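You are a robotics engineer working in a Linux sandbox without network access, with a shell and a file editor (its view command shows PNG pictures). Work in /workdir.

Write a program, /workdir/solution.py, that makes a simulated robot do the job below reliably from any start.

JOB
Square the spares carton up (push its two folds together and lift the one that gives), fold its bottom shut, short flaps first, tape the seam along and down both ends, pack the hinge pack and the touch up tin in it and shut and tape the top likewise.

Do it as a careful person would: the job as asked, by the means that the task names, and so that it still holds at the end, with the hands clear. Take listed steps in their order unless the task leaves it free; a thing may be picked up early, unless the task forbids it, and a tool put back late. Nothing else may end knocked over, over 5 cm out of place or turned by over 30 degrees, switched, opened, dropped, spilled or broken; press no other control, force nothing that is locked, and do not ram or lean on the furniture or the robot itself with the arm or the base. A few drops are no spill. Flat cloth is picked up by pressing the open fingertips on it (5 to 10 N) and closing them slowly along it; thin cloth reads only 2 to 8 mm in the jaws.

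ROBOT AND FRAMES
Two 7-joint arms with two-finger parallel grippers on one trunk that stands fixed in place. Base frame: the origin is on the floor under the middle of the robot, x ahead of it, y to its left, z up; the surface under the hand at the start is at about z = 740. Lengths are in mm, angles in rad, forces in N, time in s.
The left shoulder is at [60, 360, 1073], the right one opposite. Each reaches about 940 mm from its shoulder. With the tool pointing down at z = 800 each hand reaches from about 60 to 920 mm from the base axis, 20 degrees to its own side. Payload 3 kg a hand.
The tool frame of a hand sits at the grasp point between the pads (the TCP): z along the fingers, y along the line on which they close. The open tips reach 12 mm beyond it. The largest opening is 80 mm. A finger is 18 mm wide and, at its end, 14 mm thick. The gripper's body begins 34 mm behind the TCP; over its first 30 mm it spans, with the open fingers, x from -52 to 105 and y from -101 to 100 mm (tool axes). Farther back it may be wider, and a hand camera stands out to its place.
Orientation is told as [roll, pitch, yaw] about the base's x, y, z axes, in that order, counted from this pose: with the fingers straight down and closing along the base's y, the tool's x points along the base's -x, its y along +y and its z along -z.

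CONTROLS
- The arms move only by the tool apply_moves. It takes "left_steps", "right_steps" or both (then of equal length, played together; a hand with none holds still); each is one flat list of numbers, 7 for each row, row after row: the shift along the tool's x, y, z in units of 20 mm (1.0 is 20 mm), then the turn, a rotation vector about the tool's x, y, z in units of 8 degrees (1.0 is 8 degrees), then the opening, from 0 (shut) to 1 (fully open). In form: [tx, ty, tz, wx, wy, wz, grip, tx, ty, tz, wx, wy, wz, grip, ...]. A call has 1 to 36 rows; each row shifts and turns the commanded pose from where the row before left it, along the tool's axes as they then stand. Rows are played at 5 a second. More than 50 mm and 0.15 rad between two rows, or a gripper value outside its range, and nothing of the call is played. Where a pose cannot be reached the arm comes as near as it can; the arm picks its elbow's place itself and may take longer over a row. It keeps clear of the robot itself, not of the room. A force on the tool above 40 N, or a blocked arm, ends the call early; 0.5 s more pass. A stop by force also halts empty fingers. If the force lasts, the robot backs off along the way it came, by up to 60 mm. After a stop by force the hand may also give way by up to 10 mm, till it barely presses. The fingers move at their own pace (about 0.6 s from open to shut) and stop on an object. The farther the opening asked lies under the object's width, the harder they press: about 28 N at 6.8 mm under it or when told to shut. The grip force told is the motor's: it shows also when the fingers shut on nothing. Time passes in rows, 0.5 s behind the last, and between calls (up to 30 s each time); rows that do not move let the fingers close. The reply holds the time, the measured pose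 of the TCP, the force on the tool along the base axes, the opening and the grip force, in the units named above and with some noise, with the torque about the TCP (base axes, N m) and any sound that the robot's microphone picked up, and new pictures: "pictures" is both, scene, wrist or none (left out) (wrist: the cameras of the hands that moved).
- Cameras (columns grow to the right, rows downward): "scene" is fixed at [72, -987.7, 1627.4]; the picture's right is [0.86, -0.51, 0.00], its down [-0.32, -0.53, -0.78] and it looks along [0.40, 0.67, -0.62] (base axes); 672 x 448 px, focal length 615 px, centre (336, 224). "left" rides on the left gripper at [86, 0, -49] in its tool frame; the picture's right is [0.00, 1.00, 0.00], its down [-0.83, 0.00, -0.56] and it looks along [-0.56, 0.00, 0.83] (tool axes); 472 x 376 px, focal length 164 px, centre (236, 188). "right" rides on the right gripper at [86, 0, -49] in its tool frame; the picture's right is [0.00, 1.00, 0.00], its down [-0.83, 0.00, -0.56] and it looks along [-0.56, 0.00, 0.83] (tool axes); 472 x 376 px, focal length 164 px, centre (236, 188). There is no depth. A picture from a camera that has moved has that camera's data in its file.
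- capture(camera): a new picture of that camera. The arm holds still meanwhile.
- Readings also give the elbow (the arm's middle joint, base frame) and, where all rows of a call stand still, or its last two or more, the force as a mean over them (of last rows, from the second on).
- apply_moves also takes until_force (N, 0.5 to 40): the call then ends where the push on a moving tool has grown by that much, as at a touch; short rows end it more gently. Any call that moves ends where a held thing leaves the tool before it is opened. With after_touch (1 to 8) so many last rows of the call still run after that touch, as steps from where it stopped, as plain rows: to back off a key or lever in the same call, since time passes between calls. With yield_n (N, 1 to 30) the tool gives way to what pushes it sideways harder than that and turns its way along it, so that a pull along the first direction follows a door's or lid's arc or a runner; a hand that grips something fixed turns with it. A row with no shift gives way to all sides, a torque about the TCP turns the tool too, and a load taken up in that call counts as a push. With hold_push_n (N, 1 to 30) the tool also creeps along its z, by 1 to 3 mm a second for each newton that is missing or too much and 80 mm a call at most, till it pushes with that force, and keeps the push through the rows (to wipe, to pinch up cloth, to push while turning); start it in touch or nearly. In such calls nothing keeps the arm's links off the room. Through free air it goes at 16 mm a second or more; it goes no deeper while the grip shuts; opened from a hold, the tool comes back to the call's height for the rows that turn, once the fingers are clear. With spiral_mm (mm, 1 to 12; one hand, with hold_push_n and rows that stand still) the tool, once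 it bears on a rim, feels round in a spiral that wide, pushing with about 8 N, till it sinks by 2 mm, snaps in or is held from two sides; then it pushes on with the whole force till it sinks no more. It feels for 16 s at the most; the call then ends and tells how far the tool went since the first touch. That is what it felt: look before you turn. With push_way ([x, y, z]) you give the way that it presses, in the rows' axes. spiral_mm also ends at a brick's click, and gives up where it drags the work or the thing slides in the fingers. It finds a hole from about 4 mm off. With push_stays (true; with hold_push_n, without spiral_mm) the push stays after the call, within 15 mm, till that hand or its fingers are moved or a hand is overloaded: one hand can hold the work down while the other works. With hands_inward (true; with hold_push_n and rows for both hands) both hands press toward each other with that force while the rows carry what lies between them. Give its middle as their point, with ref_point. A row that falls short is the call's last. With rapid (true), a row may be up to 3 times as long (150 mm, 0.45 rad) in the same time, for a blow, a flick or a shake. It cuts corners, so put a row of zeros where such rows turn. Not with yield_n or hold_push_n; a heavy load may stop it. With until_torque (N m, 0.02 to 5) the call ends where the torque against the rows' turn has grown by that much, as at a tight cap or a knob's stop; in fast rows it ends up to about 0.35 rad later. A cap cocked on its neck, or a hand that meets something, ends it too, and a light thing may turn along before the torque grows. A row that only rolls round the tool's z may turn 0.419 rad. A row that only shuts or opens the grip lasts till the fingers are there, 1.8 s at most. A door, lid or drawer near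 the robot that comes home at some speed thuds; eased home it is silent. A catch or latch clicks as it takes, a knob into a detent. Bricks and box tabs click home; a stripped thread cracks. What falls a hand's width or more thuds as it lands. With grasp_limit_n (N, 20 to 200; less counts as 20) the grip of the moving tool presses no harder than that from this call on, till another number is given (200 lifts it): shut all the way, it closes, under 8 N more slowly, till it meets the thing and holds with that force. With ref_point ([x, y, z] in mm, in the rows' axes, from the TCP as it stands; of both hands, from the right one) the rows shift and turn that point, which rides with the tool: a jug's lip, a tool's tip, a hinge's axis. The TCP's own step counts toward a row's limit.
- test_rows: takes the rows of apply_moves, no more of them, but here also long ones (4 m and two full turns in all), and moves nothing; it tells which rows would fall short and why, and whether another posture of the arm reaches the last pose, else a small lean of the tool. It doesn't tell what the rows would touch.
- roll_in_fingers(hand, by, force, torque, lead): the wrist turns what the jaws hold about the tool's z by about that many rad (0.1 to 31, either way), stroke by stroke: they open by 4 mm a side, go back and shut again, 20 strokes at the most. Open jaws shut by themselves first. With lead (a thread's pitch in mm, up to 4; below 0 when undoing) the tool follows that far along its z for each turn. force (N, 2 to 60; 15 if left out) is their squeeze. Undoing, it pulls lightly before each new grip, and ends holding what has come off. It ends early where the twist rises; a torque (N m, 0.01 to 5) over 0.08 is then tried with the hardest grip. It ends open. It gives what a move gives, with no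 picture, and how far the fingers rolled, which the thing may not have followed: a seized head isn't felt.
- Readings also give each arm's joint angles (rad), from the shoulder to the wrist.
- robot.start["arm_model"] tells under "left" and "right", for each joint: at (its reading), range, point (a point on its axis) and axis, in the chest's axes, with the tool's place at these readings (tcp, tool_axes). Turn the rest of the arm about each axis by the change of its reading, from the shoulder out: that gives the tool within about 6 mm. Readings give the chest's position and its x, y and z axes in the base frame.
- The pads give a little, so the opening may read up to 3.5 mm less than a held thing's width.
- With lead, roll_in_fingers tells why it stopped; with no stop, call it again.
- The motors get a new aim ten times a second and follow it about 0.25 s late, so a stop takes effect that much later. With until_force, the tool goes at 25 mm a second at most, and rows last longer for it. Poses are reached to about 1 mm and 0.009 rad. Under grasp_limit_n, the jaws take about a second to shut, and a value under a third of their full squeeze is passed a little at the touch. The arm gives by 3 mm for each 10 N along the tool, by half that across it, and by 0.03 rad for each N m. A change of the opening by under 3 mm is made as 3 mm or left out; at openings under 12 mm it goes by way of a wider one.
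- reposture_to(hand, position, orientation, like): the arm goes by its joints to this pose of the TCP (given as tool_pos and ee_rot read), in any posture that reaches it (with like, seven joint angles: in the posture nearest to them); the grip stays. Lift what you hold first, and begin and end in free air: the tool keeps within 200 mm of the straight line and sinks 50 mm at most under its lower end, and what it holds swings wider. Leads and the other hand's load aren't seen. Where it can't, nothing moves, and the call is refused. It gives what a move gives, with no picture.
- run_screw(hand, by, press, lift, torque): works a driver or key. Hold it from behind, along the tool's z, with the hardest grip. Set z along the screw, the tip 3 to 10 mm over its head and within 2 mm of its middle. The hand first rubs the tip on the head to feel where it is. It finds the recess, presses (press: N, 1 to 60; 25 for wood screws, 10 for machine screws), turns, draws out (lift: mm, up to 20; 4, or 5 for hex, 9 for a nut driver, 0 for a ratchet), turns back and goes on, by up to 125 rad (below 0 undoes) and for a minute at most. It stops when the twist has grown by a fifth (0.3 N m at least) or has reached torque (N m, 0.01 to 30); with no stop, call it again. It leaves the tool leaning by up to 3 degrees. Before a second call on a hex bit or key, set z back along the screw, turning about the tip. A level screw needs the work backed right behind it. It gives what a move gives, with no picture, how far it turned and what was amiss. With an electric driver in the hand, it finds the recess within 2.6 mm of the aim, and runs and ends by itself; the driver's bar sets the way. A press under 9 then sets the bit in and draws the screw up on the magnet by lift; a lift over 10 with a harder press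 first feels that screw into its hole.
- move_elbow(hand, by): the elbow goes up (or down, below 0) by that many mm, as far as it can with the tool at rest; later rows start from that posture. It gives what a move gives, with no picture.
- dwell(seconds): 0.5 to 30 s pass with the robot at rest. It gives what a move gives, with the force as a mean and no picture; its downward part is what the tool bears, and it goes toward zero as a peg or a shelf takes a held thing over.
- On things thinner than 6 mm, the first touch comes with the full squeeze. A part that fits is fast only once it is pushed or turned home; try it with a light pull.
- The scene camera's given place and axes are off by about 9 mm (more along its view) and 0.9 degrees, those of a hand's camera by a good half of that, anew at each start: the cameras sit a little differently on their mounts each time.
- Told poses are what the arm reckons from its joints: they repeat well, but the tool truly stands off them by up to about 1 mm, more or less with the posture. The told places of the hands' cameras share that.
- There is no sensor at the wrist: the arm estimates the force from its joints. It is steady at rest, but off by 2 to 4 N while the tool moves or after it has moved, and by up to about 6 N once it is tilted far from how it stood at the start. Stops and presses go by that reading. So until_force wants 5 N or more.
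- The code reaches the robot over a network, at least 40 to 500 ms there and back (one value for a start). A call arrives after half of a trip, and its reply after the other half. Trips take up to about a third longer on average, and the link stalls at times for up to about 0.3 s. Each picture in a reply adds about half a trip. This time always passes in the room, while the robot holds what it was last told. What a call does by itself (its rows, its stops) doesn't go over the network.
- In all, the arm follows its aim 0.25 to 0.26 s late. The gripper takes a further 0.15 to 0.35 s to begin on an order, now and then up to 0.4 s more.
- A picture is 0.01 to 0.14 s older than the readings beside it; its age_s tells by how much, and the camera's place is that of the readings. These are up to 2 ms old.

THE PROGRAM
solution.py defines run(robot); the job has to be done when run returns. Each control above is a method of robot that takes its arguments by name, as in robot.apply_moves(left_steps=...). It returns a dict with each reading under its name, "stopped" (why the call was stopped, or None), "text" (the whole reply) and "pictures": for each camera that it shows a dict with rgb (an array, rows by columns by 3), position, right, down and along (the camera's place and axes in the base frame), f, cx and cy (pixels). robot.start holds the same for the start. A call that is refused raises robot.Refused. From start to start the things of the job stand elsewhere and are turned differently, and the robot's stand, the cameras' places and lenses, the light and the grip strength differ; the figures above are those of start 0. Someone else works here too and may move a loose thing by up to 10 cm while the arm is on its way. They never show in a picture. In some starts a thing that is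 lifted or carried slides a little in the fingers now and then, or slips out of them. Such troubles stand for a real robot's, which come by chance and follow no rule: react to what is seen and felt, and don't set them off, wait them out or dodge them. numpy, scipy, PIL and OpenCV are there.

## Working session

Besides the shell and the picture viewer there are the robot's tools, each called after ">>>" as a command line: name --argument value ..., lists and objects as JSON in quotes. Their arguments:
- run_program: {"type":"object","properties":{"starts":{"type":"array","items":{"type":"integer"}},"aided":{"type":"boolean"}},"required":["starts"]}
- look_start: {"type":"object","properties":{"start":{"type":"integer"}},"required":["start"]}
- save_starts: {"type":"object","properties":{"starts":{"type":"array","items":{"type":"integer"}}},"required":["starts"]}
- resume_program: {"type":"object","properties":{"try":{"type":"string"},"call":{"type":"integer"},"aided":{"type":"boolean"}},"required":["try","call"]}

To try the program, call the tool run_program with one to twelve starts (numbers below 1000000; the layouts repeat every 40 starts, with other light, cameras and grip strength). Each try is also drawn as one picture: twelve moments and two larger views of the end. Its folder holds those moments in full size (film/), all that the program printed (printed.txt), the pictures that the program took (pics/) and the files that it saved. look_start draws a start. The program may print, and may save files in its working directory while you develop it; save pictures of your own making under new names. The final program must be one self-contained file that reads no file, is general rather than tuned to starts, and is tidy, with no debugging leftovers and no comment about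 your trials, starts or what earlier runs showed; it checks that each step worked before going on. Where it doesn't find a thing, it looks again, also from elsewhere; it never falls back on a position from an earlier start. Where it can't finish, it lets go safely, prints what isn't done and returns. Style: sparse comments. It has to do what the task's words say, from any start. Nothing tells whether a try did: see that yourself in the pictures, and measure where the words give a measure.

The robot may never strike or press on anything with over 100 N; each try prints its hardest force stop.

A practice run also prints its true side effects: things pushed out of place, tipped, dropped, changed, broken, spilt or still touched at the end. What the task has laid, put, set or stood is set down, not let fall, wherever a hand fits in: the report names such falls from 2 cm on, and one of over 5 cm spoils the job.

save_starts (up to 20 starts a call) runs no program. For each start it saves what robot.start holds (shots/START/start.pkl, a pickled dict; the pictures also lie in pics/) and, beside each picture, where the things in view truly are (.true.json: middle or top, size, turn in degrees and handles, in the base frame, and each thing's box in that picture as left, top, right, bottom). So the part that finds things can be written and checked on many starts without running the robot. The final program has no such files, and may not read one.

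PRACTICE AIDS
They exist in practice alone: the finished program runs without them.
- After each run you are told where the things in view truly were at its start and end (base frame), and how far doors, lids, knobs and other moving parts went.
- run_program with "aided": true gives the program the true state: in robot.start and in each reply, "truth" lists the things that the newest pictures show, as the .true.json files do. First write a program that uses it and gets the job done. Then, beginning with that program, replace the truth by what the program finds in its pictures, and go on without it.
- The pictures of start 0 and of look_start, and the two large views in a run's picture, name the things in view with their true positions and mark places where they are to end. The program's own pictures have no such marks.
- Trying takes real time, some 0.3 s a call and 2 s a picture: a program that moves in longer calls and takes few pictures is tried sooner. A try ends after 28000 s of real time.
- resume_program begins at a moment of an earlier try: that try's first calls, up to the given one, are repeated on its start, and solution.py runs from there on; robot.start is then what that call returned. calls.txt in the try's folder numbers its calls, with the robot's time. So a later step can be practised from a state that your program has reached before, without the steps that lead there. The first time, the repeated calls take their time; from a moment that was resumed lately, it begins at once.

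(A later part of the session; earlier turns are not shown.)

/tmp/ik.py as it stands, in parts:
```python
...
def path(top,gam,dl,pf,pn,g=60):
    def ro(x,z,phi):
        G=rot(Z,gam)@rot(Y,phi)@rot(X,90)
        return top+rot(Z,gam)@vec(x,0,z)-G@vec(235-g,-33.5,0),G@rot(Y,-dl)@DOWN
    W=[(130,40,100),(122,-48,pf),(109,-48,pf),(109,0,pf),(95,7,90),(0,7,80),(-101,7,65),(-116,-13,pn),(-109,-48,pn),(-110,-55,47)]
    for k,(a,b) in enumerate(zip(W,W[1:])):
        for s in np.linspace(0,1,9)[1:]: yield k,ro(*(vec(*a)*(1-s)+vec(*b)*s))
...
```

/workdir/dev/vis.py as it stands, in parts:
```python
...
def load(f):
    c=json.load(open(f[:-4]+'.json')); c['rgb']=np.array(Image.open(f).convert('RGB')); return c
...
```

>>> run_program --starts '[250,251,252,253,254,255,256,257,258,259]'

```text
start 250: the program ran to its end; ended at 856 s after 312 calls; force stops 0; side effects: none; picture: runs/080_start250/film.png
truly, at the start (base frame, mm): hinge pack middle [672.0, 24.0, 760.0], turned 120.0 degrees; spares carton inside top [714.0, -134.0, 813.0], turned -112.0 degrees; touch up tin middle [806.0, 73.0, 769.0], turned 52.0 degrees; spares carton right bottom flap middle [616.0, -278.0, 744.0], turned to -0.0 degrees (shut 90.0, open 0.0); spares carton back bottom flap middle [623.0, -248.0, 751.0], turned to 0.0 degrees (shut 90.0, open 0.0); spares carton right wall middle [690.0, -308.0, 744.0], turned to 2.0 degrees (shut 90.0, open 0.0); circuit breaker middle [735.0, 375.0, 778.0], turned -90.0 degrees; spares carton back wall middle [701.0, -279.0, 751.0], turned to 178.0 degrees (shut 90.0, open 0.0); thumb screw middle [635.0, 460.0, 758.0], turned -90.0 degrees; spares carton front bottom flap middle [675.0, -118.0, 742.0], turned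 to 0.0 degrees (shut 90.0, open 0.0); circuit breaker middle [735.0, 425.0, 778.0], turned -90.0 degrees; spares carton left bottom flap middle [690.0, -92.0, 748.0], turned to 0.0 degrees (shut 90.0, open 0.0); spares carton right top flap middle [764.0, -337.0, 744.0], turned to -0.0 degrees (shut 90.0, open 0.0); spares carton back top flap middle [779.0, -311.0, 751.0], turned to 0.0 degrees (shut 90.0, open 0.0); fault current switch middle [735.0, 490.0, 778.0], turned -90.0 degrees; spares carton left wall middle [764.0, -122.0, 748.0], turned to 2.0 degrees (shut 90.0, open 0.0)
truly, at the end (base frame, mm): spares carton middle [637.0, 37.0, 790.0], turned 0.0 degrees; spares carton front top flap middle [637.0, 1.0, 838.0], turned to 90.3 degrees (shut 90.0, open 0.0); spares carton back top flap middle [637.0, -71.0, 838.0], turned to 90.3 degrees (shut 90.0, open 0.0); spares carton left top flap middle [571.0, -35.0, 834.0], turned to 90.0 degrees (shut 90.0, open 0.0); spares carton right top flap middle [703.0, -35.0, 834.0], turned to 90.0 degrees (shut 90.0, open 0.0); spares carton back wall middle [637.0, -107.0, 790.0], turned to 90.2 degrees (shut 90.0, open 0.0); spares carton left wall middle [535.0, -34.0, 790.0], turned to 89.8 degrees (shut 90.0, open 0.0); spares carton right wall middle [739.0, -36.0, 790.0], turned to 89.8 degrees (shut 90.0, open 0.0); circuit breaker middle [735.0, 375.0, 778.0], turned -90.0 degrees; circuit breaker middle [735.0, 425.0, 778.0], turned -90.0 degrees; blue tape gun middle [735.0, -512.0, 769.0], turned 11.0 degrees
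truly, parts that move: spares carton right bottom flap turns from 90 (shut) to 0 (open) degrees: -0 at the start, -0 to 93 on the way, 89.7 at the end; spares carton back bottom flap turns from 90 (shut) to 0 (open) degrees: 0 at the start, 0 to 90.3 on the way, 90 at the end; spares carton right wall turns from 90 (shut) to 0 (open) degrees: 2 at the start, 2 to 105.2 on the way, 89.8 at the end; spares carton back wall turns from 90 (shut) to 0 (open) degrees: 178 at the start, 74.8 to 178 on the way, 90.2 at the end; spares carton front bottom flap turns from 90 (shut) to 0 (open) degrees: 0 at the start, 0 to 90.3 on the way, 90 at the end; spares carton left bottom flap turns from 90 (shut) to 0 (open) degrees: 0 at the start, 0 to 93.8 on the way, 89.7 at the end; spares carton right top flap turns from 90 (shut) to 0 (open) degrees: -0 at the start, -0 to 93.8 on the way, 90 at the end; spares carton back top flap turns from 90 (shut) to 0 (open) degrees: 0 at the start, -66.8 to 90.3 on the way, 90.3 at the end
The carton is packed, and shut and taped at both ends.

start 251: the program ran to its end; ended at 872 s after 313 calls; force stops 0; side effects: none; picture: runs/080_start251/film.png
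truly, at the start (base frame, mm): spares carton middle [592.0, -140.0, 742.0], turned -43.0 degrees; hinge pack middle [677.0, 12.0, 760.0], turned -94.0 degrees; spares carton inside top [563.0, -170.0, 813.0], turned -43.0 degrees; touch up tin middle [699.0, 124.0, 769.0], turned -26.0 degrees; circuit breaker middle [635.0, 325.0, 778.0], turned -90.0 degrees; spares carton back bottom flap middle [637.0, -296.0, 751.0], turned to 0.0 degrees (shut 90.0, open 0.0); circuit breaker middle [635.0, 375.0, 778.0], turned -90.0 degrees; spares carton left top flap middle [625.0, -61.0, 748.0], turned to 0.0 degrees (shut 90.0, open 0.0); spares carton front bottom flap middle [535.0, -201.0, 742.0], turned to 0.0 degrees (shut 90.0, open 0.0); spares carton right bottom flap middle [661.0, -314.0, 744.0], turned to -0.0 degrees (shut 90.0, open 0.0); spares carton left bottom flap middle [515.0, -177.0, 748.0], turned to 0.0 degrees (shut 90.0, open 0.0); thumb screw middle [535.0, 410.0, 758.0], turned -90.0 degrees; spares carton front top flap middle [649.0, -78.0, 742.0], turned to 0.0 degrees (shut 90.0, open 0.0); circuit breaker middle [765.0, 340.0, 778.0], turned -90.0 degrees; spares carton back wall middle [694.0, -235.0, 751.0], turned to 178.0 degrees (shut 90.0, open 0.0); blue tape gun middle [672.0, -491.0, 769.0], turned 18.0 degrees
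truly, at the end (base frame, mm): spares carton middle [594.0, 47.0, 790.0], turned 0.0 degrees; spares carton back top flap middle [594.0, -61.0, 838.0], turned to 90.2 degrees (shut 90.0, open 0.0); spares carton front top flap middle [594.0, 12.0, 838.0], turned to 90.3 degrees (shut 90.0, open 0.0); spares carton right top flap middle [660.0, -25.0, 834.0], turned to 89.9 degrees (shut 90.0, open 0.0); spares carton left top flap middle [528.0, -24.0, 834.0], turned to 89.9 degrees (shut 90.0, open 0.0); spares carton back wall middle [594.0, -96.0, 790.0], turned to 90.2 degrees (shut 90.0, open 0.0); spares carton left wall middle [492.0, -24.0, 790.0], turned to 89.8 degrees (shut 90.0, open 0.0); circuit breaker middle [635.0, 325.0, 778.0], turned -90.0 degrees; circuit breaker middle [635.0, 375.0, 778.0], turned -90.0 degrees; circuit breaker middle [765.0, 340.0, 778.0], turned -90.0 degrees; thumb screw middle [535.0, 410.0, 758.0], turned -90.0 degrees; circuit breaker middle [765.0, 390.0, 778.0], turned -90.0 degrees; fault current switch middle [635.0, 440.0, 778.0], turned -90.0 degrees; blue tape gun middle [673.0, -489.0, 769.0], turned 18.0 degrees
truly, parts that move: spares carton back bottom flap turns from 90 (shut) to 0 (open) degrees: 0 at the start, 0 to 90.3 on the way, 90 at the end; spares carton left top flap turns from 90 (shut) to 0 (open) degrees: 0 at the start, -0.9 to 92.9 on the way, 89.9 at the end; spares carton front bottom flap turns from 90 (shut) to 0 (open) degrees: 0 at the start, 0 to 90.3 on the way, 90 at the end; spares carton right bottom flap turns from 90 (shut) to 0 (open) degrees: -0 at the start, -0.1 to 93.5 on the way, 89.7 at the end; spares carton left bottom flap turns from 90 (shut) to 0 (open) degrees: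 0 at the start, 0 to 93.6 on the way, 89.7 at the end; spares carton front top flap turns from 90 (shut) to 0 (open) degrees: 0 at the start, -66.2 to 90.3 on the way, 90.3 at the end; spares carton back wall turns from 90 (shut) to 0 (open) degrees: 178 at the start, 79.5 to 178 on the way, 90.2 at the end; spares carton left wall turns from 90 (shut) to 0 (open) degrees: 2 at the start, 2 to 100.5 on the way, 89.8 at the end
Could not set aside: the hand is empty.
The carton is packed, and shut and taped at both ends.

start 252: the program ran to its end; ended at 769 s after 303 calls; force stops 0; side effects: none; picture: runs/080_start252/film.png
truly, at the start (base frame, mm): spares carton middle [700.0, 16.0, 742.0], turned -74.0 degrees; hinge pack middle [552.0, 205.0, 760.0], turned -53.0 degrees; spares carton inside top [660.0, 5.0, 813.0], turned -74.0 degrees; touch up tin middle [678.0, 185.0, 769.0], turned -151.0 degrees; circuit breaker middle [635.0, 425.0, 778.0], turned -90.0 degrees; thumb screw middle [535.0, 510.0, 758.0], turned -90.0 degrees; circuit breaker middle [635.0, 475.0, 778.0], turned -90.0 degrees; spares carton back bottom flap middle [658.0, -141.0, 751.0], turned to 0.0 degrees (shut 90.0, open 0.0); fault current switch middle [635.0, 540.0, 778.0], turned -90.0 degrees; spares carton front bottom flap middle [619.0, -7.0, 742.0], turned to 0.0 degrees (shut 90.0, open 0.0); spares carton left bottom flap middle [615.0, 24.0, 748.0], turned to 0.0 degrees (shut 90.0, open 0.0); circuit breaker middle [765.0, 440.0, 778.0], turned -90.0 degrees; spares carton back wall middle [738.0, -118.0, 751.0], turned to 178.0 degrees (shut 90.0, open 0.0); circuit breaker middle [765.0, 490.0, 778.0], turned -90.0 degrees; spares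 carton left wall middle [692.0, 45.0, 748.0], turned to 2.0 degrees (shut 90.0, open 0.0); circuit breaker middle [765.0, 540.0, 778.0], turned -90.0 degrees
truly, at the end (base frame, mm): spares carton middle [594.0, 42.0, 790.0], turned 1.0 degrees; spares carton back top flap middle [597.0, -66.0, 838.0], turned to 90.3 degrees (shut 90.0, open 0.0); spares carton front top flap middle [595.0, 6.0, 838.0], turned to 90.3 degrees (shut 90.0, open 0.0); spares carton left top flap middle [530.0, -32.0, 834.0], turned to 89.9 degrees (shut 90.0, open 0.0); spares carton right top flap middle [662.0, -29.0, 834.0], turned to 90.0 degrees (shut 90.0, open 0.0); spares carton back wall middle [598.0, -102.0, 790.0], turned to 90.2 degrees (shut 90.0, open 0.0); spares carton left wall middle [494.0, -33.0, 790.0], turned to 89.8 degrees (shut 90.0, open 0.0); spares carton right wall middle [698.0, -28.0, 790.0], turned to 89.8 degrees (shut 90.0, open 0.0); blue tape gun middle [688.0, -447.0, 769.0], turned 25.0 degrees; circuit breaker middle [635.0, 425.0, 778.0], turned -90.0 degrees; spares carton leaflet middle [996.0, -94.0, 873.0], turned -99.0 degrees
truly, parts that move: spares carton back bottom flap turns from 90 (shut) to 0 (open) degrees: 0 at the start, 0 to 90.3 on the way, 90 at the end; spares carton front bottom flap turns from 90 (shut) to 0 (open) degrees: 0 at the start, 0 to 90.3 on the way, 90 at the end; spares carton left bottom flap turns from 90 (shut) to 0 (open) degrees: 0 at the start, 0 to 93.8 on the way, 89.7 at the end; spares carton back wall turns from 90 (shut) to 0 (open) degrees: 178 at the start, 77.6 to 178 on the way, 90.2 at the end; spares carton left wall turns from 90 (shut) to 0 (open) degrees: 2 at the start, 2 to 102.4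 on the way, 89.8 at the end; spares carton left top flap turns from 90 (shut) to 0 (open) degrees: 0 at the start, -0.7 to 93.2 on the way, 89.9 at the end; spares carton front top flap turns from 90 (shut) to 0 (open) degrees: 0 at the start, -66.7 to 90.3 on the way, 90.3 at the end; spares carton back top flap turns from 90 (shut) to 0 (open) degrees: 0 at the start, -66.4 to 90.3 on the way, 90.3 at the end
The carton is packed, and shut and taped at both ends.

start 253: the program ran to its end; ended at 804 s after 334 calls; force stops 0; side effects: none; picture: runs/080_start253/film.png
truly, at the start (base frame, mm): hinge pack middle [657.0, 220.0, 760.0], turned 41.0 degrees; spares carton inside top [681.0, -57.0, 813.0], turned -122.0 degrees; touch up tin middle [724.0, 112.0, 769.0], turned -8.0 degrees; circuit breaker middle [635.0, 425.0, 778.0], turned -90.0 degrees; circuit breaker middle [635.0, 475.0, 778.0], turned -90.0 degrees; circuit breaker middle [765.0, 440.0, 778.0], turned -90.0 degrees; spares carton back wall middle [641.0, -198.0, 751.0], turned to 178.0 degrees (shut 90.0, open 0.0); spares carton back top flap middle [712.0, -243.0, 751.0], turned to 0.0 degrees (shut 90.0, open 0.0); circuit breaker middle [765.0, 490.0, 778.0], turned -90.0 degrees; thumb screw middle [535.0, 510.0, 758.0], turned -90.0 degrees; spares carton back bottom flap middle [571.0, -153.0, 751.0], turned to 0.0 degrees (shut 90.0, open 0.0); fault current switch middle [635.0, 540.0, 778.0], turned -90.0 degrees; blue tape gun middle [659.0, -446.0, 769.0], turned 10.0 degrees; circuit breaker middle [765.0, 540.0, 778.0], turned -90.0 degrees; spares carton left bottom flap middle [665.0, -12.0, 748.0], turned to 0.0 degrees (shut 90.0, open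 0.0); spares carton front top flap middle [787.0, -125.0, 742.0], turned to 0.0 degrees (shut 90.0, open 0.0)
truly, at the end (base frame, mm): spares carton middle [594.0, 45.0, 790.0], turned 0.0 degrees; spares carton front top flap middle [594.0, 10.0, 838.0], turned to 90.3 degrees (shut 90.0, open 0.0); spares carton back top flap middle [595.0, -63.0, 838.0], turned to 90.3 degrees (shut 90.0, open 0.0); spares carton left top flap middle [529.0, -27.0, 834.0], turned to 89.9 degrees (shut 90.0, open 0.0); spares carton right top flap middle [661.0, -26.0, 834.0], turned to 89.9 degrees (shut 90.0, open 0.0); spares carton back wall middle [596.0, -98.0, 790.0], turned to 90.2 degrees (shut 90.0, open 0.0); spares carton left wall middle [493.0, -27.0, 790.0], turned to 89.8 degrees (shut 90.0, open 0.0); blue tape gun middle [659.0, -452.0, 769.0], turned 10.0 degrees; circuit breaker middle [635.0, 425.0, 778.0], turned -90.0 degrees; spares carton leaflet middle [989.0, -140.0, 873.0], turned -90.0 degrees
truly, parts that move: spares carton back wall turns from 90 (shut) to 0 (open) degrees: 178 at the start, 75.6 to 178 on the way, 90.2 at the end; spares carton back top flap turns from 90 (shut) to 0 (open) degrees: 0 at the start, -66.8 to 90.3 on the way, 90.3 at the end; spares carton back bottom flap turns from 90 (shut) to 0 (open) degrees: 0 at the start, 0 to 90.3 on the way, 90 at the end; spares carton left bottom flap turns from 90 (shut) to 0 (open) degrees: 0 at the start, 0 to 93.7 on the way, 89.7 at the end; spares carton front top flap turns from 90 (shut) to 0 (open) degrees: 0 at the start, -66.8 to 90.3 on the way, 90.3 at the end; spares carton right wall turns from 90 (shut) to 0 (open) degrees: 2 at the start, 2 to 90.9 on the way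, 89.8 at the end; spares carton right bottom flap turns from 90 (shut) to 0 (open) degrees: -0 at the start, -0 to 94.2 on the way, 89.7 at the end; spares carton front bottom flap turns from 90 (shut) to 0 (open) degrees: 0 at the start, 0 to 90.3 on the way, 90 at the end
Could not tape: the hand is empty.
The carton is packed, and shut and taped at both ends.

start 254: the program ran to its end; ended at 772 s after 315 calls; force stops 0; side effects: none; picture: runs/080_start254/film.png
truly, at the start (base frame, mm): spares carton middle [623.0, -167.0, 742.0], turned -58.0 degrees; hinge pack middle [579.0, 133.0, 760.0], turned -162.0 degrees; spares carton inside top [587.0, -189.0, 813.0], turned -58.0 degrees; touch up tin middle [727.0, 44.0, 769.0], turned 157.0 degrees; spares carton back bottom flap middle [627.0, -330.0, 751.0], turned to 0.0 degrees (shut 90.0, open 0.0); spares carton front bottom flap middle [552.0, -212.0, 742.0], turned to 0.0 degrees (shut 90.0, open 0.0); spares carton left bottom flap middle [539.0, -184.0, 748.0], turned to 0.0 degrees (shut 90.0, open 0.0); spares carton right bottom flap middle [646.0, -353.0, 744.0], turned to -0.0 degrees (shut 90.0, open 0.0); spares carton back wall middle [697.0, -285.0, 751.0], turned to 178.0 degrees (shut 90.0, open 0.0); spares carton left wall middle [607.0, -141.0, 748.0], turned to 2.0 degrees (shut 90.0, open 0.0); circuit breaker middle [635.0, 325.0, 778.0], turned -90.0 degrees; spares carton right wall middle [714.0, -311.0, 744.0], turned to 2.0 degrees (shut 90.0, open 0.0); circuit breaker middle [765.0, 340.0, 778.0], turned -90.0 degrees; spares carton left top flap middle [674.0, -99.0, 748.0], turned to 0.0 degrees (shut 90.0, open 0.0); circuit breaker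 middle [635.0, 375.0, 778.0], turned -90.0 degrees; spares carton front top flap middle [694.0, -122.0, 742.0], turned to 0.0 degrees (shut 90.0, open 0.0)
truly, at the end (base frame, mm): spares carton middle [594.0, 45.0, 790.0], turned 1.0 degrees; spares carton back top flap middle [596.0, -63.0, 838.0], turned to 90.3 degrees (shut 90.0, open 0.0); spares carton front top flap middle [595.0, 9.0, 838.0], turned to 90.3 degrees (shut 90.0, open 0.0); spares carton left top flap middle [529.0, -28.0, 834.0], turned to 90.0 degrees (shut 90.0, open 0.0); spares carton right top flap middle [662.0, -26.0, 834.0], turned to 90.0 degrees (shut 90.0, open 0.0); spares carton back wall middle [597.0, -99.0, 790.0], turned to 90.2 degrees (shut 90.0, open 0.0); spares carton left wall middle [494.0, -29.0, 790.0], turned to 89.8 degrees (shut 90.0, open 0.0); spares carton right wall middle [697.0, -26.0, 790.0], turned to 89.8 degrees (shut 90.0, open 0.0); circuit breaker middle [635.0, 325.0, 778.0], turned -90.0 degrees; circuit breaker middle [635.0, 375.0, 778.0], turned -90.0 degrees; circuit breaker middle [765.0, 340.0, 778.0], turned -90.0 degrees; thumb screw middle [535.0, 410.0, 758.0], turned -90.0 degrees; spares carton leaflet middle [960.0, -223.0, 873.0], turned -73.0 degrees; circuit breaker middle [765.0, 390.0, 778.0], turned -90.0 degrees; fault current switch middle [635.0, 440.0, 778.0], turned -90.0 degrees
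truly, parts that move: spares carton back bottom flap turns from 90 (shut) to 0 (open) degrees: 0 at the start, -0.2 to 90.3 on the way, 90 at the end; spares carton front bottom flap turns from 90 (shut) to 0 (open) degrees: 0 at the start, 0 to 90.3 on the way, 90 at the end; spares carton left bottom flap turns from 90 (shut) to 0 (open) degrees: 0 at the start, 0 to 93.5 on the way, 89.7 at the end; spares carton right bottom flap turns from 90 (shut) to 0 (open) degrees: -0 at the start, -0.1 to 93.7 on the way, 89.7 at the end; spares carton back wall turns from 90 (shut) to 0 (open) degrees: 178 at the start, 77.7 to 178 on the way, 90.2 at the end; spares carton left wall turns from 90 (shut) to 0 (open) degrees: 2 at the start, 2 to 102.3 on the way, 89.8 at the end; spares carton right wall turns from 90 (shut) to 0 (open) degrees: 2 at the start, 2 to 102.3 on the way, 89.8 at the end; spares carton left top flap turns from 90 (shut) to 0 (open) degrees: 0 at the start, -1 to 92.9 on the way, 90 at the end
Could not put in: the hand is empty.
The carton is packed, and shut and taped at both ends.

start 255: the program ran to its end; ended at 735 s after 300 calls; force stops 0; side effects: none; picture: runs/080_start255/film.png
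truly, at the start (base frame, mm): spares carton middle [700.0, -160.0, 742.0], turned -90.0 degrees; hinge pack middle [864.0, -17.0, 760.0], turned -100.0 degrees; spares carton inside top [658.0, -160.0, 813.0], turned -90.0 degrees; touch up tin middle [692.0, 83.0, 769.0], turned -20.0 degrees; spares carton back bottom flap middle [616.0, -300.0, 751.0], turned to 0.0 degrees (shut 90.0, open 0.0); spares carton right bottom flap middle [620.0, -330.0, 744.0], turned to -0.0 degrees (shut 90.0, open 0.0); spares carton front bottom flap middle [616.0, -160.0, 742.0], turned to 0.0 degrees (shut 90.0, open 0.0); spares carton back wall middle [700.0, -300.0, 751.0], turned to 178.0 degrees (shut 90.0, open 0.0); spares carton left bottom flap middle [620.0, -130.0, 748.0], turned to 0.0 degrees (shut 90.0, open 0.0); circuit breaker middle [685.0, 325.0, 778.0], turned -90.0 degrees; spares carton right wall middle [700.0, -330.0, 744.0], turned to 2.0 degrees (shut 90.0, open 0.0); thumb screw middle [585.0, 410.0, 758.0], turned -90.0 degrees; circuit breaker middle [685.0, 375.0, 778.0], turned -90.0 degrees; spares carton left wall middle [700.0, -130.0, 748.0], turned to 2.0 degrees (shut 90.0, open 0.0); spares carton back top flap middle [784.0, -300.0, 751.0], turned to 0.0 degrees (shut 90.0, open 0.0); spares carton right top flap middle [780.0, -330.0, 744.0], turned to -0.0 degrees (shut 90.0, open 0.0)
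truly, at the end (base frame, mm): spares carton middle [594.0, 41.0, 790.0], turned 0.0 degrees; spares carton back top flap middle [595.0, -67.0, 838.0], turned to 90.3 degrees (shut 90.0, open 0.0); spares carton front top flap middle [594.0, 6.0, 838.0], turned to 90.3 degrees (shut 90.0, open 0.0); spares carton left top flap middle [528.0, -31.0, 834.0], turned to 89.9 degrees (shut 90.0, open 0.0); spares carton right top flap middle [661.0, -30.0, 834.0], turned to 89.9 degrees (shut 90.0, open 0.0); spares carton back wall middle [595.0, -102.0, 790.0], turned to 90.2 degrees (shut 90.0, open 0.0); spares carton left wall middle [493.0, -31.0, 790.0], turned to 89.8 degrees (shut 90.0, open 0.0); spares carton right wall middle [696.0, -30.0, 790.0], turned to 89.8 degrees (shut 90.0, open 0.0); circuit breaker middle [685.0, 325.0, 778.0], turned -90.0 degrees; circuit breaker middle [685.0, 375.0, 778.0], turned -90.0 degrees; thumb screw middle [585.0, 410.0, 758.0], turned -90.0 degrees; circuit breaker middle [815.0, 340.0, 778.0], turned -90.0 degrees; fault current switch middle [685.0, 440.0, 778.0], turned -90.0 degrees; circuit breaker middle [815.0, 390.0, 778.0], turned -90.0 degrees
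truly, parts that move: spares carton back bottom flap turns from 90 (shut) to 0 (open) degrees: 0 at the start, 0 to 90.3 on the way, 90 at the end; spares carton right bottom flap turns from 90 (shut) to 0 (open) degrees: -0 at the start, -0 to 94 on the way, 89.7 at the end; spares carton front bottom flap turns from 90 (shut) to 0 (open) degrees: 0 at the start, 0 to 90.3 on the way, 90 at the end; spares carton back wall turns from 90 (shut) to 0 (open) degrees: 178 at the start, 79.4 to 178 on the way, 90.2 at the end; spares carton left bottom flap turns from 90 (shut) to 0 (open) degrees: 0 at the start, 0 to 93.8 on the way, 89.7 at the end; spares carton right wall turns from 90 (shut) to 0 (open) degrees: 2 at the start, 2 to 100.6 on the way, 89.8 at the end; spares carton left wall turns from 90 (shut) to 0 (open) degrees: 2 at the start, 2 to 100.6 on the way, 89.8 at the end; spares carton back top flap turns from 90 (shut) to 0 (open) degrees: 0 at the start, -67 to 90.3 on the way, 90.3 at the end
The carton is packed, and shut and taped at both ends.

start 256: the program ran to its end; ended at 987 s after 362 calls; force stops 0; side effects: none; picture: runs/080_start256/film.png
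truly, at the start (base frame, mm): hinge pack middle [729.0, 234.0, 760.0], turned 157.0 degrees; spares carton inside top [770.0, 24.0, 813.0], turned 175.0 degrees; touch up tin middle [827.0, 143.0, 769.0], turned 117.0 degrees; circuit breaker middle [685.0, 425.0, 778.0], turned -90.0 degrees; circuit breaker middle [685.0, 475.0, 778.0], turned -90.0 degrees; spares carton right top flap middle [589.0, -82.0, 744.0], turned to -0.0 degrees (shut 90.0, open 0.0); spares carton back top flap middle [619.0, -88.0, 751.0], turned to 0.0 degrees (shut 90.0, open 0.0); thumb screw middle [585.0, 510.0, 758.0], turned -90.0 degrees; circuit breaker middle [815.0, 440.0, 778.0], turned -90.0 degrees; fault current switch middle [685.0, 540.0, 778.0], turned -90.0 degrees; spares carton back wall middle [627.0, -5.0, 751.0], turned to 178.0 degrees (shut 90.0, open 0.0); spares carton back bottom flap middle [635.0, 79.0, 751.0], turned to 0.0 degrees (shut 90.0, open 0.0); circuit breaker middle [815.0, 490.0, 778.0], turned -90.0 degrees; circuit breaker middle [815.0, 540.0, 778.0], turned -90.0 degrees; spares carton front bottom flap middle [774.0, 66.0, 742.0], turned to 0.0 degrees (shut 90.0, open 0.0); spares carton front top flap middle [758.0, -101.0, 742.0], turned to 0.0 degrees (shut 90.0, open 0.0)
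truly, at the end (base frame, mm): spares carton middle [595.0, 44.0, 790.0], turned 0.0 degrees; spares carton back top flap middle [596.0, -64.0, 838.0], turned to 90.3 degrees (shut 90.0, open 0.0); spares carton front top flap middle [595.0, 9.0, 838.0], turned to 90.3 degrees (shut 90.0, open 0.0); spares carton right top flap middle [662.0, -27.0, 834.0], turned to 90.0 degrees (shut 90.0, open 0.0); spares carton left top flap middle [529.0, -28.0, 834.0], turned to 89.9 degrees (shut 90.0, open 0.0); spares carton back wall middle [596.0, -99.0, 790.0], turned to 90.2 degrees (shut 90.0, open 0.0); spares carton right wall middle [697.0, -27.0, 790.0], turned to 89.8 degrees (shut 90.0, open 0.0); spares carton left wall middle [494.0, -28.0, 790.0], turned to 89.8 degrees (shut 90.0, open 0.0); blue tape gun middle [759.0, -391.0, 769.0], turned 25.0 degrees; circuit breaker middle [685.0, 425.0, 778.0], turned -90.0 degrees
truly, parts that move: spares carton right top flap turns from 90 (shut) to 0 (open) degrees: -0 at the start, -0.1 to 93.3 on the way, 90 at the end; spares carton back top flap turns from 90 (shut) to 0 (open) degrees: 0 at the start, -66.3 to 90.3 on the way, 90.3 at the end; spares carton back wall turns from 90 (shut) to 0 (open) degrees: 178 at the start, 78.7 to 178 on the way, 90.2 at the end; spares carton back bottom flap turns from 90 (shut) to 0 (open) degrees: 0 at the start, -0.3 to 90.3 on the way, 90 at the end; spares carton front bottom flap turns from 90 (shut) to 0 (open) degrees: 0 at the start, 0 to 90.3 on the way, 90 at the end; spares carton front top flap turns from 90 (shut) to 0 (open) degrees: 0 at the start, -66.5 to 90.3 on the way, 90.3 at the end; spares carton left top flap turns from 90 (shut) to 0 (open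) degrees: 0 at the start, -0.8 to 93.5 on the way, 89.9 at the end; spares carton left bottom flap turns from 90 (shut) to 0 (open) degrees: 0 at the start, 0 to 94 on the way, 89.7 at the end
Could not take gun: the hand is empty.
The carton is packed, and shut and taped at both ends.

start 257: the program ran to its end; ended at 725 s after 300 calls; force stops 0; side effects: none; picture: runs/080_start257/film.png
truly, at the start (base frame, mm): hinge pack middle [838.0, 66.0, 760.0], turned 23.0 degrees; spares carton inside top [712.0, -149.0, 813.0], turned -117.0 degrees; touch up tin middle [818.0, 204.0, 769.0], turned -36.0 degrees; spares carton back bottom flap middle [611.0, -255.0, 751.0], turned to 0.0 degrees (shut 90.0, open 0.0); spares carton right bottom flap middle [601.0, -283.0, 744.0], turned to -0.0 degrees (shut 90.0, open 0.0); spares carton back wall middle [685.0, -293.0, 751.0], turned to 178.0 degrees (shut 90.0, open 0.0); spares carton right wall middle [672.0, -320.0, 744.0], turned to 2.0 degrees (shut 90.0, open 0.0); spares carton front bottom flap middle [674.0, -130.0, 742.0], turned to 0.0 degrees (shut 90.0, open 0.0); spares carton right top flap middle [743.0, -356.0, 744.0], turned to -0.0 degrees (shut 90.0, open 0.0); spares carton back top flap middle [760.0, -331.0, 751.0], turned to 0.0 degrees (shut 90.0, open 0.0); spares carton left bottom flap middle [692.0, -105.0, 748.0], turned to 0.0 degrees (shut 90.0, open 0.0); circuit breaker middle [735.0, 375.0, 778.0], turned -90.0 degrees; spares carton left wall middle [763.0, -141.0, 748.0], turned to 2.0 degrees (shut 90.0, open 0.0); circuit breaker middle [735.0, 425.0, 778.0], turned -90.0 degrees; thumb screw middle [635.0, 460.0, 758.0], turned -90.0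 degrees; spares carton front top flap middle [824.0, -206.0, 742.0], turned to 0.0 degrees (shut 90.0, open 0.0)
truly, at the end (base frame, mm): spares carton middle [635.0, 35.0, 790.0], turned 1.0 degrees; spares carton back top flap middle [638.0, -73.0, 838.0], turned to 90.3 degrees (shut 90.0, open 0.0); spares carton front top flap middle [636.0, 0.0, 838.0], turned to 90.3 degrees (shut 90.0, open 0.0); spares carton left top flap middle [571.0, -37.0, 834.0], turned to 90.0 degrees (shut 90.0, open 0.0); spares carton right top flap middle [703.0, -35.0, 834.0], turned to 90.0 degrees (shut 90.0, open 0.0); spares carton back wall middle [638.0, -108.0, 790.0], turned to 90.3 degrees (shut 90.0, open 0.0); spares carton left wall middle [535.0, -38.0, 790.0], turned to 89.7 degrees (shut 90.0, open 0.0); circuit breaker middle [735.0, 375.0, 778.0], turned -90.0 degrees; circuit breaker middle [735.0, 425.0, 778.0], turned -90.0 degrees
truly, parts that move: spares carton back bottom flap turns from 90 (shut) to 0 (open) degrees: 0 at the start, -0.2 to 90.3 on the way, 90 at the end; spares carton right bottom flap turns from 90 (shut) to 0 (open) degrees: -0 at the start, -0 to 94 on the way, 89.7 at the end; spares carton back wall turns from 90 (shut) to 0 (open) degrees: 178 at the start, 75.8 to 178 on the way, 90.3 at the end; spares carton right wall turns from 90 (shut) to 0 (open) degrees: 2 at the start, 2 to 104.2 on the way, 89.7 at the end; spares carton front bottom flap turns from 90 (shut) to 0 (open) degrees: 0 at the start, 0 to 90.3 on the way, 90 at the end; spares carton right top flap turns from 90 (shut) to 0 (open) degrees: -0 at the start, -0.1 to 94.1 on the way, 90 at the end; spares carton back top flap turns from 90 (shut) to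 0 (open) degrees: 0 at the start, -67.1 to 90.3 on the way, 90.3 at the end; spares carton left bottom flap turns from 90 (shut) to 0 (open) degrees: 0 at the start, 0 to 93.7 on the way, 89.7 at the end
The carton is packed, and shut and taped at both ends.

start 258: the program ran to its end; ended at 751 s after 308 calls; force stops 0; side effects: none; picture: runs/080_start258/film.png
truly, at the start (base frame, mm): spares carton middle [601.0, -161.0, 742.0], turned 27.0 degrees; hinge pack middle [551.0, 69.0, 760.0], turned 11.0 degrees; spares carton inside top [620.0, -198.0, 813.0], turned 27.0 degrees; touch up tin middle [707.0, 123.0, 769.0], turned 32.0 degrees; spares carton left bottom flap middle [610.0, -246.0, 748.0], turned to 0.0 degrees (shut 90.0, open 0.0); spares carton left wall middle [574.0, -174.0, 748.0], turned to 2.0 degrees (shut 90.0, open 0.0); spares carton front bottom flap middle [639.0, -235.0, 742.0], turned to 0.0 degrees (shut 90.0, open 0.0); spares carton left top flap middle [538.0, -103.0, 748.0], turned to 0.0 degrees (shut 90.0, open 0.0); spares carton front top flap middle [563.0, -86.0, 742.0], turned to 0.0 degrees (shut 90.0, open 0.0); blue tape gun middle [678.0, -415.0, 769.0], turned 7.0 degrees; spares carton back top flap middle [687.0, -23.0, 751.0], turned to 0.0 degrees (shut 90.0, open 0.0); spares carton back bottom flap middle [764.0, -172.0, 751.0], turned to 0.0 degrees (shut 90.0, open 0.0); spares carton back wall middle [725.0, -97.0, 751.0], turned to 178.0 degrees (shut 90.0, open 0.0); spares carton right bottom flap middle [789.0, -155.0, 744.0], turned to -0.0 degrees (shut 90.0, open 0.0); circuit breaker middle [635.0, 425.0, 778.0], turned -90.0 degrees
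truly, at the end (base frame, mm): spares carton middle [595.0, 46.0, 790.0], turned 0.0 degrees; spares carton back top flap middle [596.0, -62.0, 838.0], turned to 90.2 degrees (shut 90.0, open 0.0); spares carton front top flap middle [595.0, 10.0, 838.0], turned to 90.3 degrees (shut 90.0, open 0.0); spares carton left top flap middle [530.0, -27.0, 834.0], turned to 89.9 degrees (shut 90.0, open 0.0); spares carton right top flap middle [662.0, -26.0, 834.0], turned to 89.9 degrees (shut 90.0, open 0.0); spares carton back wall middle [597.0, -98.0, 790.0], turned to 90.3 degrees (shut 90.0, open 0.0); spares carton left wall middle [494.0, -27.0, 790.0], turned to 89.7 degrees (shut 90.0, open 0.0); spares carton right wall middle [698.0, -26.0, 790.0], turned to 89.7 degrees (shut 90.0, open 0.0); blue tape gun middle [678.0, -419.0, 769.0], turned 7.0 degrees; circuit breaker middle [635.0, 425.0, 778.0], turned -90.0 degrees; spares carton leaflet middle [973.0, -222.0, 873.0], turned -84.0 degrees
truly, parts that move: spares carton left bottom flap turns from 90 (shut) to 0 (open) degrees: 0 at the start, 0 to 93 on the way, 89.7 at the end; spares carton left wall turns from 90 (shut) to 0 (open) degrees: 2 at the start, 2 to 100.5 on the way, 89.7 at the end; spares carton front bottom flap turns from 90 (shut) to 0 (open) degrees: 0 at the start, 0 to 90.3 on the way, 90 at the end; spares carton left top flap turns from 90 (shut) to 0 (open) degrees: 0 at the start, -0.9 to 92.7 on the way, 89.9 at the end; spares carton front top flap turns from 90 (shut) to 0 (open) degrees: 0 at the start, -66.1 to 90.3 on the way, 90.3 at the end; spares carton back top flap turns from 90 (shut) to 0 (open) degrees: 0 at the start, -66.6 to 90.3 on the way, 90.2 at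 the end; spares carton back bottom flap turns from 90 (shut) to 0 (open) degrees: 0 at the start, 0 to 90.3 on the way, 90 at the end; spares carton back wall turns from 90 (shut) to 0 (open) degrees: 178 at the start, 79.5 to 178 on the way, 90.3 at the end
The carton is packed, and shut and taped at both ends.

start 259: the program ran to its end; ended at 719 s after 302 calls; force stops 0; side effects: none; picture: runs/080_start259/film.png
truly, at the start (base frame, mm): spares carton middle [563.0, -92.0, 742.0], turned -63.0 degrees; hinge pack middle [641.0, 195.0, 760.0], turned -57.0 degrees; spares carton inside top [525.0, -112.0, 813.0], turned -63.0 degrees; touch up tin middle [797.0, 85.0, 769.0], turned 41.0 degrees; spares carton back wall middle [626.0, -217.0, 751.0], turned to 178.0 degrees (shut 90.0, open 0.0); spares carton back bottom flap middle [552.0, -255.0, 751.0], turned to 0.0 degrees (shut 90.0, open 0.0); spares carton back top flap middle [701.0, -179.0, 751.0], turned to 0.0 degrees (shut 90.0, open 0.0); spares carton left top flap middle [620.0, -29.0, 748.0], turned to 0.0 degrees (shut 90.0, open 0.0); spares carton front bottom flap middle [488.0, -131.0, 742.0], turned to 0.0 degrees (shut 90.0, open 0.0); circuit breaker middle [635.0, 375.0, 778.0], turned -90.0 degrees; spares carton left bottom flap middle [478.0, -102.0, 748.0], turned to 0.0 degrees (shut 90.0, open 0.0); spares carton left wall middle [549.0, -66.0, 748.0], turned to 2.0 degrees (shut 90.0, open 0.0); spares carton front top flap middle [637.0, -54.0, 742.0], turned to 0.0 degrees (shut 90.0, open 0.0); circuit breaker middle [635.0, 425.0, 778.0], turned -90.0 degrees; thumb screw middle [535.0, 460.0, 758.0], turned -90.0 degrees; blue tape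 gun middle [761.0, -530.0, 769.0], turned 5.0 degrees
truly, at the end (base frame, mm): spares carton middle [595.0, 47.0, 790.0], turned 0.0 degrees; spares carton back top flap middle [595.0, -61.0, 838.0], turned to 90.3 degrees (shut 90.0, open 0.0); spares carton front top flap middle [595.0, 11.0, 838.0], turned to 90.3 degrees (shut 90.0, open 0.0); spares carton left top flap middle [529.0, -25.0, 834.0], turned to 90.0 degrees (shut 90.0, open 0.0); spares carton right top flap middle [661.0, -25.0, 834.0], turned to 90.0 degrees (shut 90.0, open 0.0); spares carton back wall middle [596.0, -97.0, 790.0], turned to 90.2 degrees (shut 90.0, open 0.0); spares carton left wall middle [493.0, -25.0, 790.0], turned to 89.8 degrees (shut 90.0, open 0.0); circuit breaker middle [635.0, 375.0, 778.0], turned -90.0 degrees; circuit breaker middle [635.0, 425.0, 778.0], turned -90.0 degrees; spares carton leaflet middle [964.0, -209.0, 873.0], turned -86.0 degrees; circuit breaker middle [765.0, 390.0, 778.0], turned -90.0 degrees; thumb screw middle [535.0, 460.0, 758.0], turned -90.0 degrees
truly, parts that move: spares carton back wall turns from 90 (shut) to 0 (open) degrees: 178 at the start, 78 to 178 on the way, 90.2 at the end; spares carton back bottom flap turns from 90 (shut) to 0 (open) degrees: 0 at the start, -0.3 to 90.3 on the way, 90 at the end; spares carton back top flap turns from 90 (shut) to 0 (open) degrees: 0 at the start, -66.4 to 90.3 on the way, 90.3 at the end; spares carton left top flap turns from 90 (shut) to 0 (open) degrees: 0 at the start, -0.8 to 93.4 on the way, 90 at the end; spares carton front bottom flap turns from 90 (shut) to 0 (open) degrees: 0 at the start, 0 to 90.3 on the way, 90 at the end; spares carton left bottom flap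 turns from 90 (shut) to 0 (open) degrees: 0 at the start, 0 to 93.8 on the way, 89.7 at the end; spares carton left wall turns from 90 (shut) to 0 (open) degrees: 2 at the start, 2 to 102 on the way, 89.8 at the end; spares carton front top flap turns from 90 (shut) to 0 (open) degrees: 0 at the start, -66.4 to 90.3 on the way, 90.3 at the end
The carton is packed, and shut and taped at both ends.
```

```bash
cd /workdir; cmp solution.py keep/v080.py && echo final-in-place; python3 dev/finals.py 080; cat > dev/inside.py <<'E'
# for each try: the carton-look pairs (both hands at the same call), shown as a strip of the last few stages
import sys,glob,json,cv2,numpy as np,os
rows=[]
for d in sorted(glob.glob('/workdir/runs/'+sys.argv[1]+'*')):
    P=[]
    for f in sorted(glob.glob(d+'/pics/*_left.png'))[6:]:
        g=f.replace('_left','_right')
        if os.path.exists(g):
            a,b=(json.load(open(x[:-3]+'json')) for x in(f,g))
            if abs(a['position'][2]-b['position'][2])<15 and abs(a['position'][1]-b['position'][1])<480: P.append((g,b,np.mean([a['position'],b['position']],0)))
    t=[]
    for g,j,m in P[-12:]:
        q=np.r_[m[:2],min(m[2]-49-215,900)]-j['position']; z=q@j['along']; c=(j['cx']+j['f']*(q@j['right'])/z,j['cy']+j['f']*(q@j['down'])/z)
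        t.append(cv2.getRectSubPix(cv2.imread(g),(150,130),c))
    r=np.hstack(t); cv2.putText(r,d[-3:],(3,16),0,.6,(0,255,255),2); rows.append(r)
cv2.imwrite('/workdir/v/a.png',np.vstack(rows))
E
python3 dev/inside.py 080
```

```text
final-in-place
```

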